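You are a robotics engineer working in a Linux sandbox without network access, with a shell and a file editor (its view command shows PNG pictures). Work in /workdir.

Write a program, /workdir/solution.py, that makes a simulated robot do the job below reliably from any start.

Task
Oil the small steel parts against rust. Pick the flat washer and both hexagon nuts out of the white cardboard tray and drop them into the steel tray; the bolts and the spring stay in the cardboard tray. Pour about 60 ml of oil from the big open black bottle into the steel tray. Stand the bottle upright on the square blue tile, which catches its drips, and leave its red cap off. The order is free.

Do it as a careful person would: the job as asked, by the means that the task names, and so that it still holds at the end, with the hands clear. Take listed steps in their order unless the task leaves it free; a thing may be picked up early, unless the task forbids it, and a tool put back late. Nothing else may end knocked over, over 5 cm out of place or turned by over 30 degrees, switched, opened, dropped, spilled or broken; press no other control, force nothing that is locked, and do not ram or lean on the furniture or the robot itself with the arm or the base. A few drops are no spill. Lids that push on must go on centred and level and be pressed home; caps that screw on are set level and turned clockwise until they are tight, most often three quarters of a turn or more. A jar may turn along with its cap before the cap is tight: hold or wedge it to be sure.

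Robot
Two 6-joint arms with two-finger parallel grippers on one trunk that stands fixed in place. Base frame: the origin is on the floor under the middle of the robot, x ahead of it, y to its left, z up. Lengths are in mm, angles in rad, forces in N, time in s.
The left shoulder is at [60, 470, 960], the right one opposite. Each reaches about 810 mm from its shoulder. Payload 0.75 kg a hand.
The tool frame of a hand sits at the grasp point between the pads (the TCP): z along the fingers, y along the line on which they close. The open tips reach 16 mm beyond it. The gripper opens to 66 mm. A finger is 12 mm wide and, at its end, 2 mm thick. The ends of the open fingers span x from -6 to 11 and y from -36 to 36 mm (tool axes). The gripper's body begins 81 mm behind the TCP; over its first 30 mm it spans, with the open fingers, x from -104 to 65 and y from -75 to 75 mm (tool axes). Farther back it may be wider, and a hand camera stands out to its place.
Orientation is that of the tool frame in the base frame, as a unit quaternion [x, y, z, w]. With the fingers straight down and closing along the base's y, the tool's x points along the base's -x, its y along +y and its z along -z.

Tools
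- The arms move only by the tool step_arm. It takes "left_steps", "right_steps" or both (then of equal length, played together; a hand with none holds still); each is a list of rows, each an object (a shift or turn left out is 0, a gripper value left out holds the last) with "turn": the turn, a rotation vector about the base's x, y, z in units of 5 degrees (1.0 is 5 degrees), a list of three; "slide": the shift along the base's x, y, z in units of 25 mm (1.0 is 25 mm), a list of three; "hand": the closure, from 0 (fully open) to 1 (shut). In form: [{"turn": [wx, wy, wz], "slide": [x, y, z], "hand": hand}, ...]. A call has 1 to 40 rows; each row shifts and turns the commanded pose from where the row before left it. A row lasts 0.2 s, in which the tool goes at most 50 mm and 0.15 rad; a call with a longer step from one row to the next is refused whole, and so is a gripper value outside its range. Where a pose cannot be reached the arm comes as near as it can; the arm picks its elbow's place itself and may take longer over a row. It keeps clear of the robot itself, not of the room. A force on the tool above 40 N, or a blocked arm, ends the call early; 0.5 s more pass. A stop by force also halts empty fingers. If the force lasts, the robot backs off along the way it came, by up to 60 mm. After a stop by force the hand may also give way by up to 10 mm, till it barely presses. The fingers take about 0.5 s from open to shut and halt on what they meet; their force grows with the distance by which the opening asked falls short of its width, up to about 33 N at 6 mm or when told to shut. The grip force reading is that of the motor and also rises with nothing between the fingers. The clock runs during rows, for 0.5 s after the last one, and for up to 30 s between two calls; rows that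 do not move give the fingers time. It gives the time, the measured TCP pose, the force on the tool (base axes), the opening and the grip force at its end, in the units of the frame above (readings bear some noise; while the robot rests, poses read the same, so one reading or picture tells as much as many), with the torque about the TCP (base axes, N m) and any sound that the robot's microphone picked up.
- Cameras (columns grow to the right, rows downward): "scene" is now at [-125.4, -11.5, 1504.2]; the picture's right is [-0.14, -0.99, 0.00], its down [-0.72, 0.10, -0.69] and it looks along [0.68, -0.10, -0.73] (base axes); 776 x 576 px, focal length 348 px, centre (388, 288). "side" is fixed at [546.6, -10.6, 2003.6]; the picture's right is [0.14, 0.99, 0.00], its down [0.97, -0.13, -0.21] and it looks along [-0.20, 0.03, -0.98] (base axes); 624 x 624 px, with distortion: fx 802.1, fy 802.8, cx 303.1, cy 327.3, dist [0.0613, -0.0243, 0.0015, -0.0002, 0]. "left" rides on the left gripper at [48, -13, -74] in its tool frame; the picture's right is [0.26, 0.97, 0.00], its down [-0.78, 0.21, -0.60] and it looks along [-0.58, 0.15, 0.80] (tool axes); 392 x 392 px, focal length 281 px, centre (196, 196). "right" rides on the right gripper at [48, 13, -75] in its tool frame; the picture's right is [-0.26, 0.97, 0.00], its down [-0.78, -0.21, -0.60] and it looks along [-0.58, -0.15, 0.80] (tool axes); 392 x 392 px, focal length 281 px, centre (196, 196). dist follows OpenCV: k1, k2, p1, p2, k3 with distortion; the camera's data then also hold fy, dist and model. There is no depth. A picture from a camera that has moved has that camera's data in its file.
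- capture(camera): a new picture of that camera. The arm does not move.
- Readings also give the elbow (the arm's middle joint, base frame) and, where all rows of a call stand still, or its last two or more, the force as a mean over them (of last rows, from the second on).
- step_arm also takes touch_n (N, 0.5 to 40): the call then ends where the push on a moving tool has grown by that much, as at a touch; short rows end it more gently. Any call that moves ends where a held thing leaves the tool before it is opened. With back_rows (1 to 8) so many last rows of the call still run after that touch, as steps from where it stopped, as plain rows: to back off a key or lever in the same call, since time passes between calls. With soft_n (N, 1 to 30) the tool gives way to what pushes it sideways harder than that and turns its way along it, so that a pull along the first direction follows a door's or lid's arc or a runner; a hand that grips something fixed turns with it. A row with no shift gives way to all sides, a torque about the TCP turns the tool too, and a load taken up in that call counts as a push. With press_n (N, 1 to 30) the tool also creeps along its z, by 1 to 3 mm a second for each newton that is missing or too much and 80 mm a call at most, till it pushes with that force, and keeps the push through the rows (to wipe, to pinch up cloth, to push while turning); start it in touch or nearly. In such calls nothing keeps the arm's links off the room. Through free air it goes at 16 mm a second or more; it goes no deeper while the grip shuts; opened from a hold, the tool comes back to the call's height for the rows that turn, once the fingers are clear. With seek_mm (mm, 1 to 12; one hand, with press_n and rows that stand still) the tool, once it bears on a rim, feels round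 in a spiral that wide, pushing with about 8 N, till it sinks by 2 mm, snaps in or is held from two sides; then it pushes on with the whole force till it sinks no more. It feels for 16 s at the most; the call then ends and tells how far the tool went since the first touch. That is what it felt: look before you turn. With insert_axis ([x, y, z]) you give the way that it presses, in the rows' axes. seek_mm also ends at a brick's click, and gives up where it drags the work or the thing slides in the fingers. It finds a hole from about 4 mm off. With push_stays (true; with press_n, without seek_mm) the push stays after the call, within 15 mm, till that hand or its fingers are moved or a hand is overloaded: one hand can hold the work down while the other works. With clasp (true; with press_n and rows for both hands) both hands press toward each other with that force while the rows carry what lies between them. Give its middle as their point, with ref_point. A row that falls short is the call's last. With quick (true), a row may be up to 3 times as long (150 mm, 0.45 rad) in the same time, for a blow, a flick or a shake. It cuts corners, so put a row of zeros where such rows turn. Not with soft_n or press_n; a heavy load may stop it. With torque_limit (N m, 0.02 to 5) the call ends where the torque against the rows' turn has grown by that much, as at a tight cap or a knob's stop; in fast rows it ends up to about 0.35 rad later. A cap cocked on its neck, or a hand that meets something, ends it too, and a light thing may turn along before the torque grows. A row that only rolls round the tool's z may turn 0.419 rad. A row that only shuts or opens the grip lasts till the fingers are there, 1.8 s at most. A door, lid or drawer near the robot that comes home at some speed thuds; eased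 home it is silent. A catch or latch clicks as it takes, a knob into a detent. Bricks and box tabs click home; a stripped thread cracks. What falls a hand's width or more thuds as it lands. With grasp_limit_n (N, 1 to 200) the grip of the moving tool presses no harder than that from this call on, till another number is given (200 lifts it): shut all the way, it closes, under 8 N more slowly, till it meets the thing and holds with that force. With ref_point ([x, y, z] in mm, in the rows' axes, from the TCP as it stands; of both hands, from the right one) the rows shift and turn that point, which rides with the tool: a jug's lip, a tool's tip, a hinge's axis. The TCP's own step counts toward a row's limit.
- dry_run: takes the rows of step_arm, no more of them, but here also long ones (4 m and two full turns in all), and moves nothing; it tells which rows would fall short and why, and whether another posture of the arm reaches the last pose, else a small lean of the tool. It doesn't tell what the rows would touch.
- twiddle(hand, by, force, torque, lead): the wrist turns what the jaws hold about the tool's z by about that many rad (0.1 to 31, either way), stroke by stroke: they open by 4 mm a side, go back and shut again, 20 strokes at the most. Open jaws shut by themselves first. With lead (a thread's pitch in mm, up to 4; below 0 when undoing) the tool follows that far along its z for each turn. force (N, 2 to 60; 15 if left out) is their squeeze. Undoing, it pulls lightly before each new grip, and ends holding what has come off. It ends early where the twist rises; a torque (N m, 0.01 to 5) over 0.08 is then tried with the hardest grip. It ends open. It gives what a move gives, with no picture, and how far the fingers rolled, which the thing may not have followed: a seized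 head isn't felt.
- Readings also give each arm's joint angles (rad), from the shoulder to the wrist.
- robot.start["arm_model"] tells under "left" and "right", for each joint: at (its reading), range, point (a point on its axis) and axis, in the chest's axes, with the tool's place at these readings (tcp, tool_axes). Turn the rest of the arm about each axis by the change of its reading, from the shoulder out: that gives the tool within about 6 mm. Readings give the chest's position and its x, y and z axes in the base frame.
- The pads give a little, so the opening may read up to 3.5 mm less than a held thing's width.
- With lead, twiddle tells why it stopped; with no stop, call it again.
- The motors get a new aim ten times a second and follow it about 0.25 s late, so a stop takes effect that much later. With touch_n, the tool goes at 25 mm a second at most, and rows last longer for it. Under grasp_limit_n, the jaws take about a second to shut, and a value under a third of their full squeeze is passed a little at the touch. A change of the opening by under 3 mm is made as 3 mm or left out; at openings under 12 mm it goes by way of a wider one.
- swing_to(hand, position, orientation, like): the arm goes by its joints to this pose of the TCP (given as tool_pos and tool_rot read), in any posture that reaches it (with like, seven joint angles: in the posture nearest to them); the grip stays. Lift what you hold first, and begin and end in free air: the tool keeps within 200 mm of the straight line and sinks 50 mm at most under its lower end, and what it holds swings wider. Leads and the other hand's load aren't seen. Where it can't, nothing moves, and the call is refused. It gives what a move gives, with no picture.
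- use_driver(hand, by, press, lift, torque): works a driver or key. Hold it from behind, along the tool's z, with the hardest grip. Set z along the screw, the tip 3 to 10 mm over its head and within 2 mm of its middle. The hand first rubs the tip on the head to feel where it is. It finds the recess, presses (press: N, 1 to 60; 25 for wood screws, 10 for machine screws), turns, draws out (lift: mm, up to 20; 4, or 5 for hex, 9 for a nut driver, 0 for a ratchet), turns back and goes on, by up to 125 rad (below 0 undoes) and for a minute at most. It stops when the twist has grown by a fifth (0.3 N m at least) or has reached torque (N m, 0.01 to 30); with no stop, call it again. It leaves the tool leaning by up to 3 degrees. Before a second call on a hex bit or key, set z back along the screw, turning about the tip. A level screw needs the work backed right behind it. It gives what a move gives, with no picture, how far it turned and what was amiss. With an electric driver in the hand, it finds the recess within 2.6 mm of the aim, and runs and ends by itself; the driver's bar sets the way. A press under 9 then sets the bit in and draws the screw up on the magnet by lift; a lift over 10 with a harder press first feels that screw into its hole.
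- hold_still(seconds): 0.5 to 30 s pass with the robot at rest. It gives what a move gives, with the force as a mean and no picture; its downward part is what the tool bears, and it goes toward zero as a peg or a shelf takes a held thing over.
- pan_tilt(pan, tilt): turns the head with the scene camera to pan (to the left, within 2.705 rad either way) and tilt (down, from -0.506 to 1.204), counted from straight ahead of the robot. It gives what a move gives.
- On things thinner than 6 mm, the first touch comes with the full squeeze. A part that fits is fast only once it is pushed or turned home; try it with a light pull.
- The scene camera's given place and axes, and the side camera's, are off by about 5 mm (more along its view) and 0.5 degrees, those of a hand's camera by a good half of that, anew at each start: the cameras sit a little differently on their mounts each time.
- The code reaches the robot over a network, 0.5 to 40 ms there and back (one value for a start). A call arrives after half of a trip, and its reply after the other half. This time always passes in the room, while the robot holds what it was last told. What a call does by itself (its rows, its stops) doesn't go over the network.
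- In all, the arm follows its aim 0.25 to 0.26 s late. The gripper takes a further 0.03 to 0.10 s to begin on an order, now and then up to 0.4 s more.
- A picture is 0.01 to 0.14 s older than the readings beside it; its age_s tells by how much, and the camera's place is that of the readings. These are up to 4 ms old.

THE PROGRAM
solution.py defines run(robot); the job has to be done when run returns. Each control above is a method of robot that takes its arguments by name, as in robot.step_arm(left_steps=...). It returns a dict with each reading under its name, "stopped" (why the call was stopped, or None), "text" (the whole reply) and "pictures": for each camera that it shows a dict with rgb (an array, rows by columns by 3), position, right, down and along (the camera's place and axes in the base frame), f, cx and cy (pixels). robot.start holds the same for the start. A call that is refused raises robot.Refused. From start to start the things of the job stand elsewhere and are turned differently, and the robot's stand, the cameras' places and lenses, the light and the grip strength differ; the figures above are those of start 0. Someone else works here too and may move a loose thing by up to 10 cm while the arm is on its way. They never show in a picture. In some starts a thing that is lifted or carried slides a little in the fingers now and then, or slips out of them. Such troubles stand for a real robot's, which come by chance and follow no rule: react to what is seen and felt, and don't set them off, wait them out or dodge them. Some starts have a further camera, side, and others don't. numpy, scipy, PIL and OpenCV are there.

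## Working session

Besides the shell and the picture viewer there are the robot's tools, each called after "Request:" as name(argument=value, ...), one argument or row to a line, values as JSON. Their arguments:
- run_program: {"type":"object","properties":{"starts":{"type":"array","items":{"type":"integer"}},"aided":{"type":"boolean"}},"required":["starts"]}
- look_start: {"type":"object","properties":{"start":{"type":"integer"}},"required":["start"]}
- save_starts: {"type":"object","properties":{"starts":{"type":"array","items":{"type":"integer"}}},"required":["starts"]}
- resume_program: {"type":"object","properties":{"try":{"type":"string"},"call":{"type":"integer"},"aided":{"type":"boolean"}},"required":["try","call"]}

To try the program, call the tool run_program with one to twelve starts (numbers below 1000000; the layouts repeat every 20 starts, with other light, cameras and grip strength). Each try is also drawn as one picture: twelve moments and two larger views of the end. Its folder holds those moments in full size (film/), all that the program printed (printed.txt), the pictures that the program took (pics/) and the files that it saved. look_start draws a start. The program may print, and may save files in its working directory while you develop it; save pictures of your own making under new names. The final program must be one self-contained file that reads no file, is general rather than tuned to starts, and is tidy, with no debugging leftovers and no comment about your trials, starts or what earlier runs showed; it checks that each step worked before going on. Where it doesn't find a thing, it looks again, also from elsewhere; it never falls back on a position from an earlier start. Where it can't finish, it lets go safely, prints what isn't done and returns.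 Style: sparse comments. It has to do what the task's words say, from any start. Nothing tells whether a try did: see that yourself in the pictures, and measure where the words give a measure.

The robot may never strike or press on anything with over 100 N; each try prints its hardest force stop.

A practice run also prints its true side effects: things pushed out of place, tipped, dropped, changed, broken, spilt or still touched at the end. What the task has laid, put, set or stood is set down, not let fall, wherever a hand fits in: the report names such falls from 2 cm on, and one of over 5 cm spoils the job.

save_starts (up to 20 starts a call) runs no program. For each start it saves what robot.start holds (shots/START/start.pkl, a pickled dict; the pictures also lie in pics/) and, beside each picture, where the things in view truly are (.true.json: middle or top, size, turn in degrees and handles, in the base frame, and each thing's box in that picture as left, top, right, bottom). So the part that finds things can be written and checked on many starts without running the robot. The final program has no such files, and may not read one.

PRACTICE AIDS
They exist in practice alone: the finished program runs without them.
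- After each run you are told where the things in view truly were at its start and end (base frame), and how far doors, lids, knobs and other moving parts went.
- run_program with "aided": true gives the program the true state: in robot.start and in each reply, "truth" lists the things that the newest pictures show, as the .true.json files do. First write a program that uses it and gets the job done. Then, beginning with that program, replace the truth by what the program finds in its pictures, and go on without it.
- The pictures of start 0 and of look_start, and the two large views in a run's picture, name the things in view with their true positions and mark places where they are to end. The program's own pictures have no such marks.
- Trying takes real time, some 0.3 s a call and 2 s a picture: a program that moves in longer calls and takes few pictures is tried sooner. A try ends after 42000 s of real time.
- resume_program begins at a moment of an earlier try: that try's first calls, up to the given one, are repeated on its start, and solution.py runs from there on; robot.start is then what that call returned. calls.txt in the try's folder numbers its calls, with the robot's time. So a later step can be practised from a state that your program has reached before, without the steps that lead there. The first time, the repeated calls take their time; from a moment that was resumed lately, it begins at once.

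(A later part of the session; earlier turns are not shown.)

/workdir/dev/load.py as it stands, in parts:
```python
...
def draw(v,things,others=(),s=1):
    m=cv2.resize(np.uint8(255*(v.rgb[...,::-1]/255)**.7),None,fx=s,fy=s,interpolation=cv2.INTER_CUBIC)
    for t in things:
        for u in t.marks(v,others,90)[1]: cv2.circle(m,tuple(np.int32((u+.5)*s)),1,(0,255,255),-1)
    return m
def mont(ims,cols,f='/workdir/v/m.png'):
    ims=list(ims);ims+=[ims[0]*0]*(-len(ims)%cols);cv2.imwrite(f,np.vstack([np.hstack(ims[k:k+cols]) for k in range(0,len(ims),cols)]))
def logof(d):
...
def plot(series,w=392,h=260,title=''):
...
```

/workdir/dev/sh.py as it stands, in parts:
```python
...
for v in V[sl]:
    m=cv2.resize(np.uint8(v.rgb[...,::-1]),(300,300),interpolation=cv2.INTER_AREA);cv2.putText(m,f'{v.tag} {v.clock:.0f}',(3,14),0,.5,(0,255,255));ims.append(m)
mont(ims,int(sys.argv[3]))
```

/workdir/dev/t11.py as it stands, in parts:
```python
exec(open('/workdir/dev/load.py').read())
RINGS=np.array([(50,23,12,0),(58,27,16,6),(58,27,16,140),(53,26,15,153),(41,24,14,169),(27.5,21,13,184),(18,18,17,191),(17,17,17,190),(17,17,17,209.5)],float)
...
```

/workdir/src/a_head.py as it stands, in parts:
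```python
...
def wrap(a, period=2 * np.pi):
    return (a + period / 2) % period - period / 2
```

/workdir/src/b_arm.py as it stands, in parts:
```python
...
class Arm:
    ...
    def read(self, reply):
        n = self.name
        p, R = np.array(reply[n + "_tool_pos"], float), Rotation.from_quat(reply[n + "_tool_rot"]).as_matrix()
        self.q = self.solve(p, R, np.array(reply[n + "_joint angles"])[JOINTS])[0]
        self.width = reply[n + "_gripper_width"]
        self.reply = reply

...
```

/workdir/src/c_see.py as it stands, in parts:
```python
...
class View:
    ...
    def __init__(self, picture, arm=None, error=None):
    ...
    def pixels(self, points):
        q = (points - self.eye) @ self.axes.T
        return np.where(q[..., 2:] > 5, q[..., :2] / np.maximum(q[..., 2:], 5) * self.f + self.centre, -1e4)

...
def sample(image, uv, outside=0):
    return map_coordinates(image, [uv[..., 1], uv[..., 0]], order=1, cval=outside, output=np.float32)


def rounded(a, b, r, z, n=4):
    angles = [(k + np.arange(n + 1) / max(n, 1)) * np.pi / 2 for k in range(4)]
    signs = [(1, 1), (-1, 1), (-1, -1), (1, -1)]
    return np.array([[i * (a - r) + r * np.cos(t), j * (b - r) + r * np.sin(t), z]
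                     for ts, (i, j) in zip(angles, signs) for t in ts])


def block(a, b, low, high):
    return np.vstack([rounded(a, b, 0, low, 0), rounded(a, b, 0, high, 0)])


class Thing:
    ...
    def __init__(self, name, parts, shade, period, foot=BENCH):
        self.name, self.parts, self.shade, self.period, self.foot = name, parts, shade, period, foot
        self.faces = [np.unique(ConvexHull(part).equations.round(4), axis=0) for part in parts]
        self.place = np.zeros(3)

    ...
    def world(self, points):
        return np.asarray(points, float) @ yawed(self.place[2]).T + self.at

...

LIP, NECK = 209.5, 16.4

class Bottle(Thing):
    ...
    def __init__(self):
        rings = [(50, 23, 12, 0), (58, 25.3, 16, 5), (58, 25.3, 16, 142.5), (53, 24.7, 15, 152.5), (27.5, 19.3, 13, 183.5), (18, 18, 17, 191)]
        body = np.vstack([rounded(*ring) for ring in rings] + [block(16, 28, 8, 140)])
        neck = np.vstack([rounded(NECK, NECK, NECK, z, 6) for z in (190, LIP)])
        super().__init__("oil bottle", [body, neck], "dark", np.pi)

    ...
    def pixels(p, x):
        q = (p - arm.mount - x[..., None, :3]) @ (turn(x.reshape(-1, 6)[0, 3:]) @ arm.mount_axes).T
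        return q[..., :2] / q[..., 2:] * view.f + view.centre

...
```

View /workdir/v/m.png

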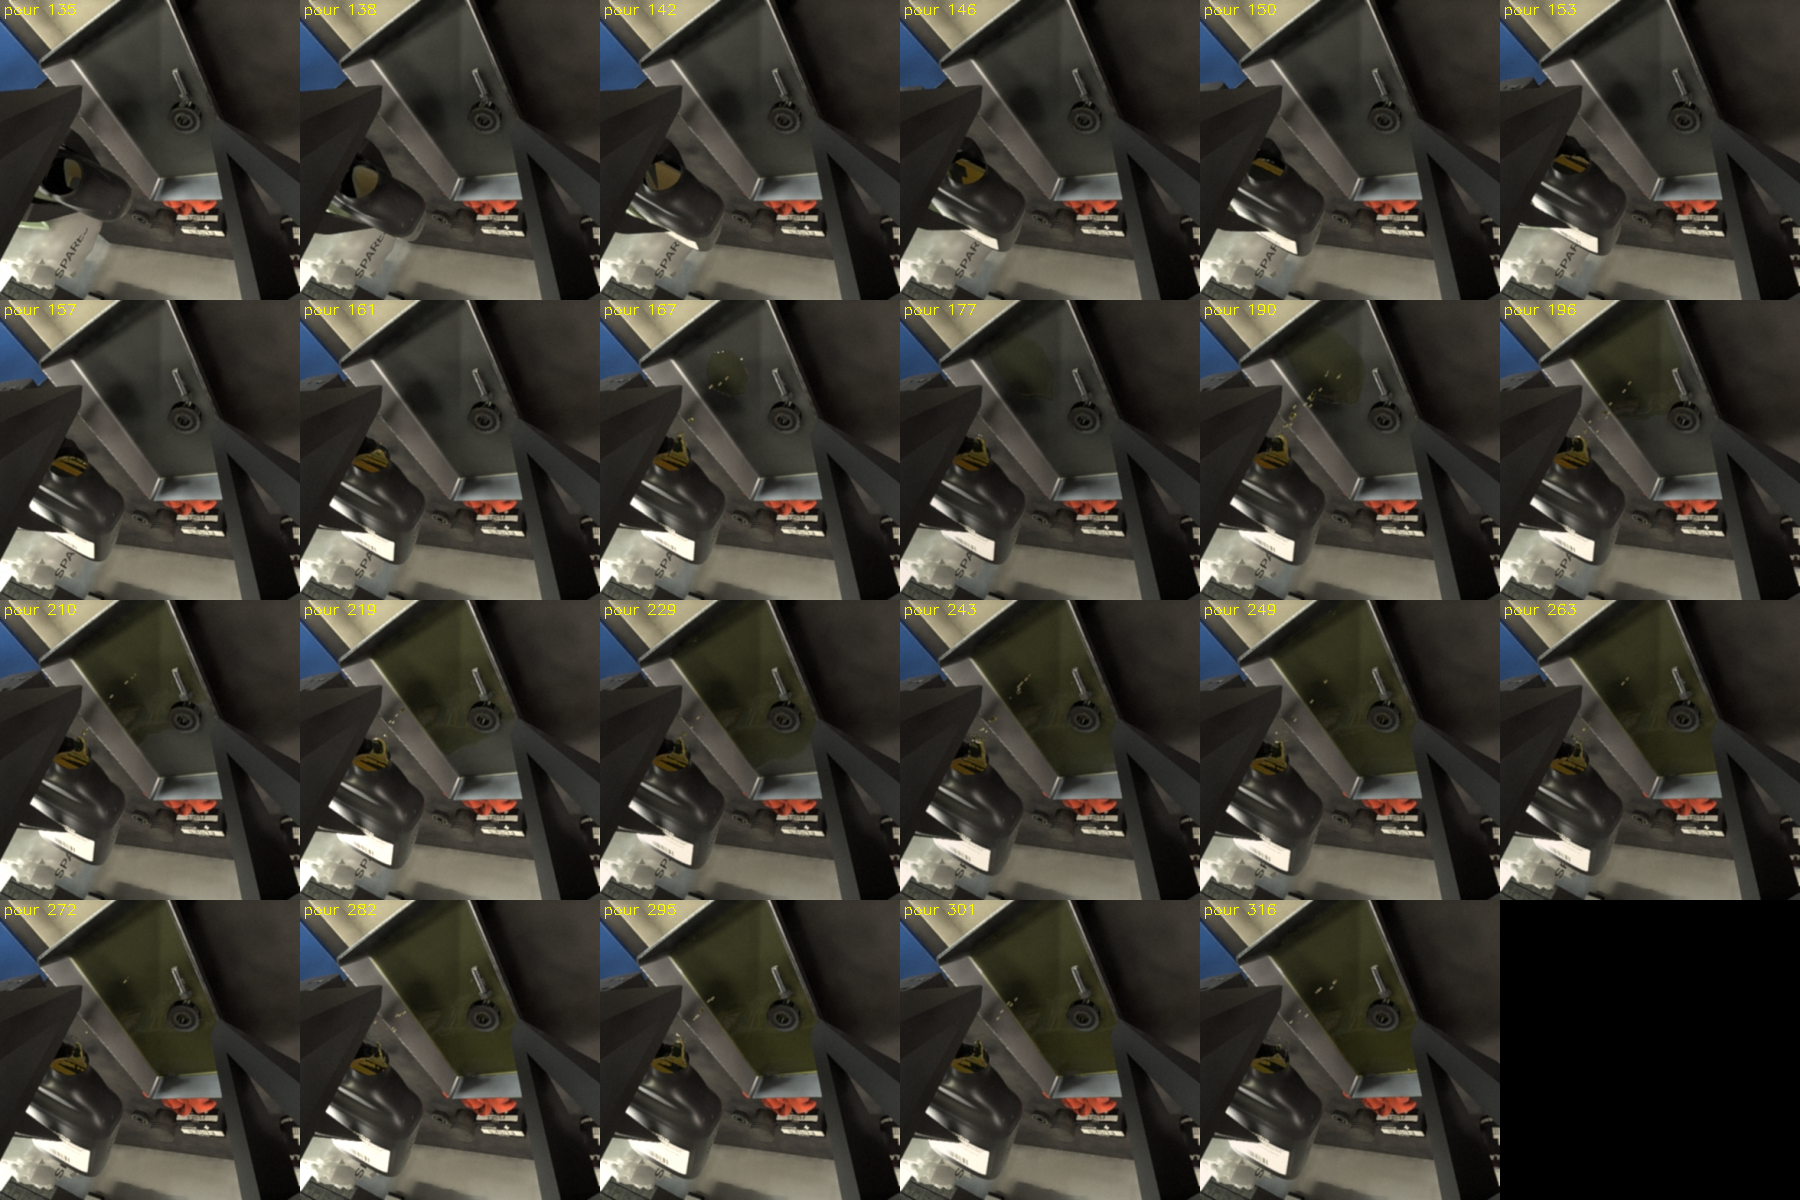

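```bash
cd /workdir && cat > dev/u1.py <<'EOF'
exec(open('/workdir/dev/load.py').read())
A,T,V,L=logof(sys.argv[1]);steel=T[2]
P=[v for v in V if v.tag in('pour','after')]
x,y=np.meshgrid(np.arange(-135,135,1.),np.arange(-85,85,1.))
steel.place[2]=wrap(steel.place[2],np.pi)
grid=steel.world(np.dstack([x,y,np.full_like(x,44)]))
def flat(v): 
    uv=v.pixels(grid);return np.dstack([sample(v.rgb[...,k],uv) for k in range(3)])
def amber(f):
    r,g,b=np.moveaxis(cv2.GaussianBlur(f,(0,0),1.5),2,0);return np.log((r+g+4)/(2*b+4))
f0=flat(P[1]);ims=[]
sl=eval('np.s_['+sys.argv[2]+']')
for v in P[sl]:
    d=amber(flat(v))-amber(f0)
    m=cv2.applyColorMap(np.uint8(np.clip((d+.1)/1.0,0,1)*255),cv2.COLORMAP_TURBO)[::-1].copy()
    cv2.putText(m,f'{v.clock:.1f}',(3,14),0,.5,(255,255,255));ims.append(m)
ims.insert(0,np.uint8(255*(f0[::-1,:,::-1]/255)**.6))
mont(ims,7)
EOF
python3 dev/u1.py 016_start2 28:90:1
```

```text
(no output)
```

View /workdir/v/m.png

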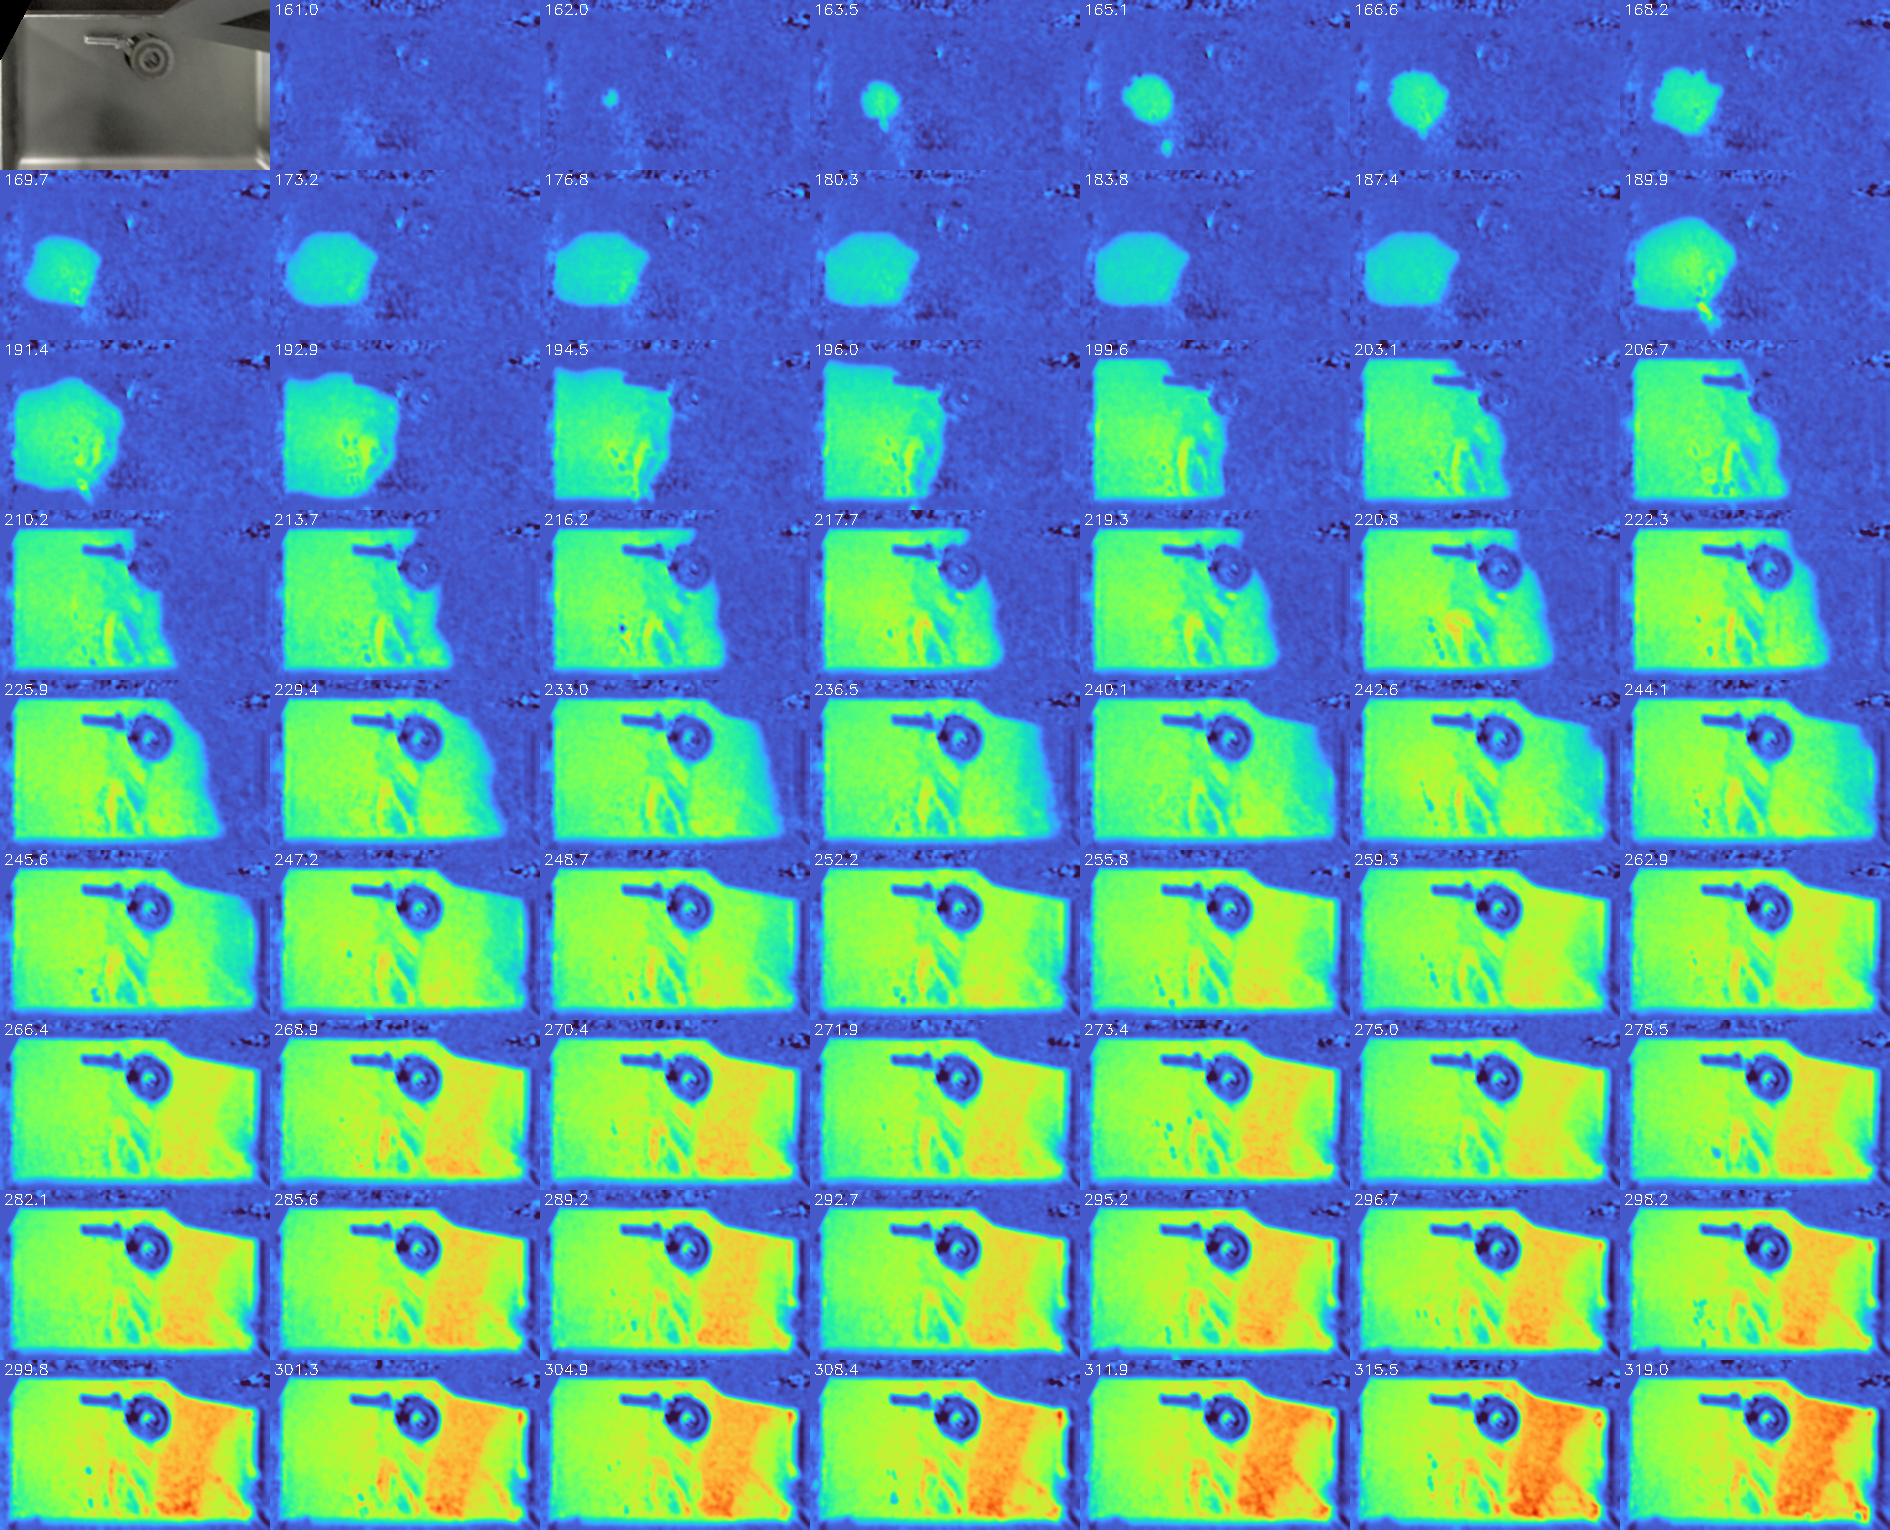

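```bash
cd /workdir && cat > dev/u2.py <<'EOF'
exec(open('/workdir/dev/load.py').read())
ims=[]
for run in sys.argv[1:]:
  A,T,V,L=logof(run);steel=T[2]
  P=[v for v in V if v.tag in('pour','after')]
  x,y=np.meshgrid(np.arange(-135,135,1.),np.arange(-85,85,1.))
  steel.place[2]=wrap(steel.place[2],np.pi)
  grid=steel.world(np.dstack([x,y,np.full_like(x,44)]))
  def flat(v): 
    uv=v.pixels(grid);return np.dstack([sample(v.rgb[...,k],uv) for k in range(3)])
  F=np.array([flat(v) for v in P]);t=np.array([v.clock for v in P])
  k0=np.argmax(t>t[0]+15)
  for (px,py) in (-90,-10),(-100,40),(-20,30),(50,-30),(90,-20):
    m=(abs(x-px)<8)&(abs(y-py)<8)
    c=F[:,m].mean(1)
    ims.append(plot([(t[k0:],c[k0:,k],col,True) for k,col in enumerate([(0,0,255),(0,160,0),(255,0,0)])],title=f'{run} {px},{py}',w=380,h=330))
  def amber(f):
    r,g,b=np.moveaxis(cv2.GaussianBlur(f,(0,0),1.5),2,0);return np.log((r+g+4)/(2*b+4))
  D=np.array([amber(f)-amber(F[k0]) for f in F]);fl=(abs(x)<126)&(abs(y)<76)
  ims.append(plot([(t[k0:],((D>.12)&fl).sum((1,2))[k0:]/1000,(0,0,0),True)],title='area',w=380,h=330))
  ims.append(plot([(t[k0:],(D*(D>.12)*fl).sum((1,2))[k0:]/1000,(0,0,0),True)],title='int',w=380,h=330))
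  for k in (k0,len(F)//2+10,-1): ims.append(cv2.resize(np.uint8(255*(P[k].rgb[...,::-1]/255)**.6),(380,330)))
mont(ims,5)
EOF
python3 dev/u2.py 016_start2 016_start0; grep tilt runs/016_start0/out.txt | awk '{print $2,$3}' | uniq | tail -22 | tr '\n' ';'
```

```text
89.0 88.87;89.5 89.62;90.0 90.18;90.5 90.51;91.0 90.98;91.5 91.61;92.0 91.7;92.5 92.76;93.0 93.0;93.5 93.49;94.0 93.97;94.5 94.78;95.0 95.26;95.5 95.67;96.0 96.14;96.5 96.3;96.5 96.38;97.5 97.75;98.5 98.32;99.5 99.54;100.5 100.76;101.5 101.55;
```

View /workdir/v/m.png

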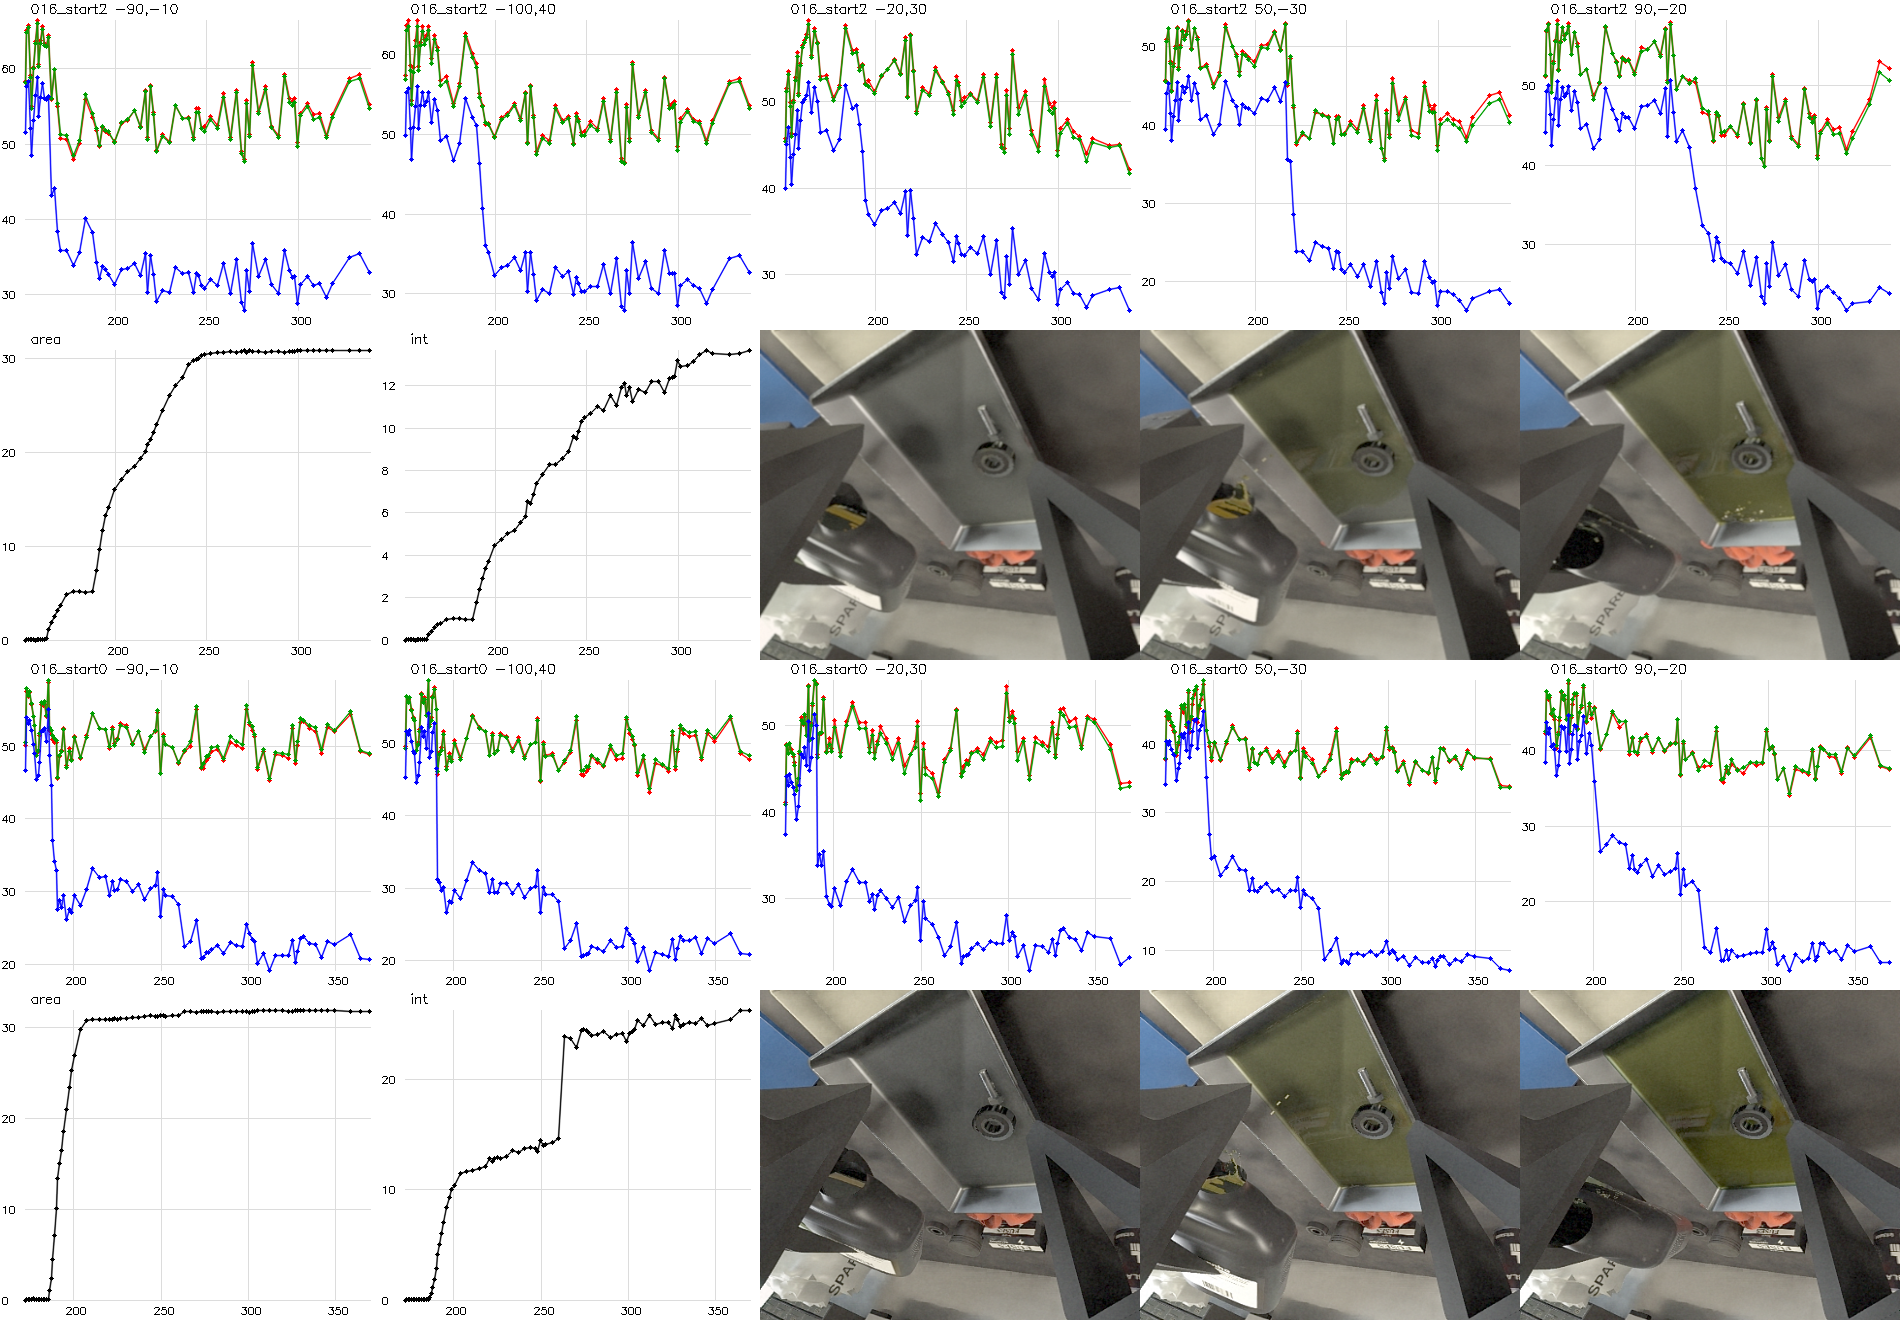

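```bash
cd /workdir && python3 dev/u1.py 016_start0 36:77:1; cp v/m.png v/a.png; grep tilt runs/016_start0/out.txt | sed -n '30,45p'; python3 - <<'EOF'
exec(open('/workdir/dev/load.py').read())
A,T,V,L=logof('016_start0');P=[v for v in V if v.tag=='pour']
ims=[]
for v in P[20:50:2]:
    m=cv2.resize(np.uint8(255*(v.rgb[130:290,20:180,::-1]/255)**.6),(300,300),interpolation=cv2.INTER_CUBIC);cv2.putText(m,f'{v.clock:.0f}',(3,14),0,.5,(0,255,255));ims.append(m)
mont(ims,5)
a=cv2.imread('/workdir/v/a.png');b=cv2.imread('/workdir/v/m.png');b=np.hstack([b,np.zeros((b.shape[0],a.shape[1]-b.shape[1],3),np.uint8)])
cv2.imwrite('/workdir/v/m.png',np.vstack([a,b]))
EOF
```

```text
tilt 90.5 90.51 181.5 0
tilt 91.0 90.98 182.5 0
tilt 91.5 91.61 183.4 0
tilt 92.0 91.7 184.3 2
tilt 92.5 92.76 185.3 0
tilt 93.0 93.0 186.2 0
tilt 93.5 93.49 187.1 11
tilt 94.0 93.97 188.1 14
tilt 94.5 94.78 189.0 0
tilt 95.0 95.26 189.9 0
tilt 95.5 95.67 190.9 10
tilt 96.0 96.14 191.8 15
tilt 96.5 96.3 192.8 251
tilt 96.5 96.38 194.3
tilt 96.5 96.38 195.8
tilt 96.5 96.38 197.3
```

View /workdir/v/m.png

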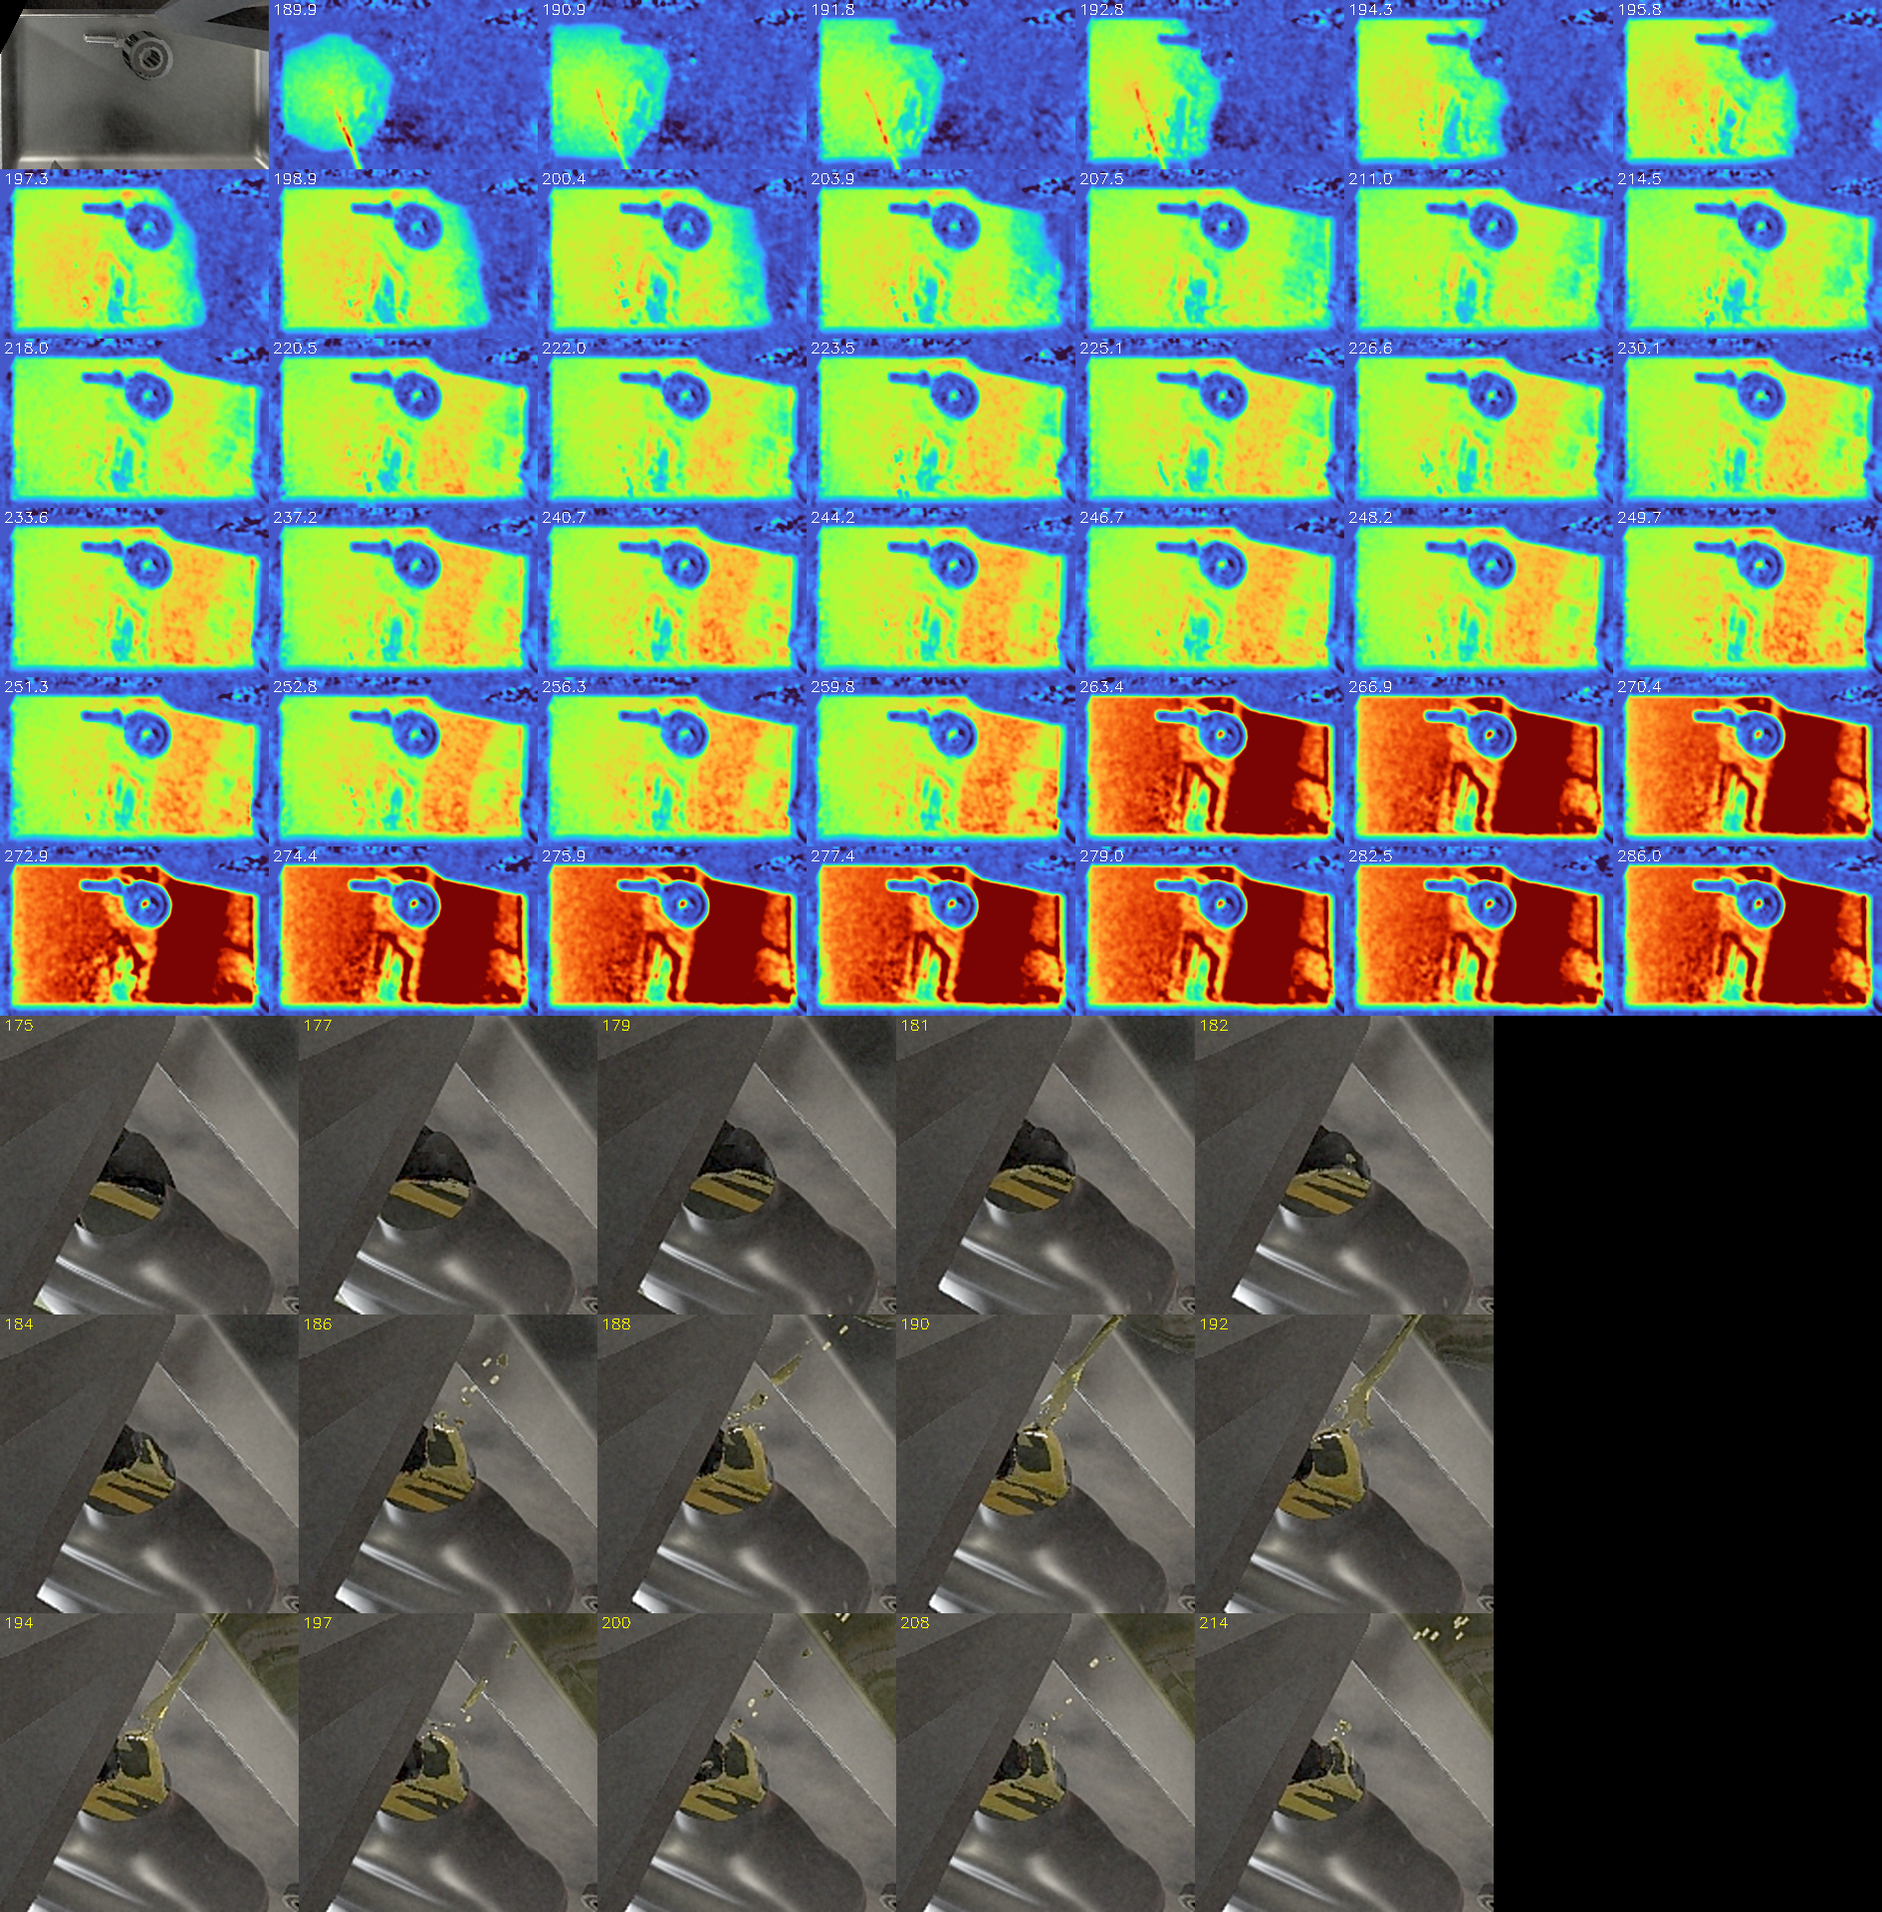

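```bash
cd /workdir
python3 - <<'EOF'
import re
s=open('/workdir/src/c_see.py').read()
old=s[s.index("        rings = [(50, 23"):s.index("        super().__init__(\"oil bottle\"")]
new='''        rings = [(47, 24, 15, 0), (57, 25, 14, 3), (58.6, 26.2, 13.5, 138), (55.6, 24.2, 14, 152), (41.3, 23.1, 14.2, 169),
                 (26.4, 20.2, 13.1, 183), (17.4, 18.8, 14, 192)]
        body = np.vstack([rounded(*ring) for ring in rings] + [block(16, 28, 8, 140)])
        neck = np.vstack([rounded(NECK, NECK, NECK, z, 6) for z in (190.5, LIP)])
'''
s=s.replace(old,new).replace("LIP, NECK = 209.5, 16.4","LIP, NECK = 210, 17")
open('/workdir/src/c_see.py','w').write(s)
EOF
python3 - <<'EOF'
exec(open('/workdir/dev/load.py').read())
ims=[]
for run in '016_start0','016_start2','016_start3':
    A,T,V,L=logof(run)
    for tag in 'neck','side':
        W=[v for v in V if v.tag==tag and v.cam=='right']
        for v in W[:2]:
            for t,p in zip(T,v.places): t.place[:]=p
            T[3].foot=918 if (tag=='side' and run!='016_start2' and run!='016_start3') else 910
            ims.append(draw(v,[T[3]]))
mont(ims,4)
EOF
```

```text
(no output)
```

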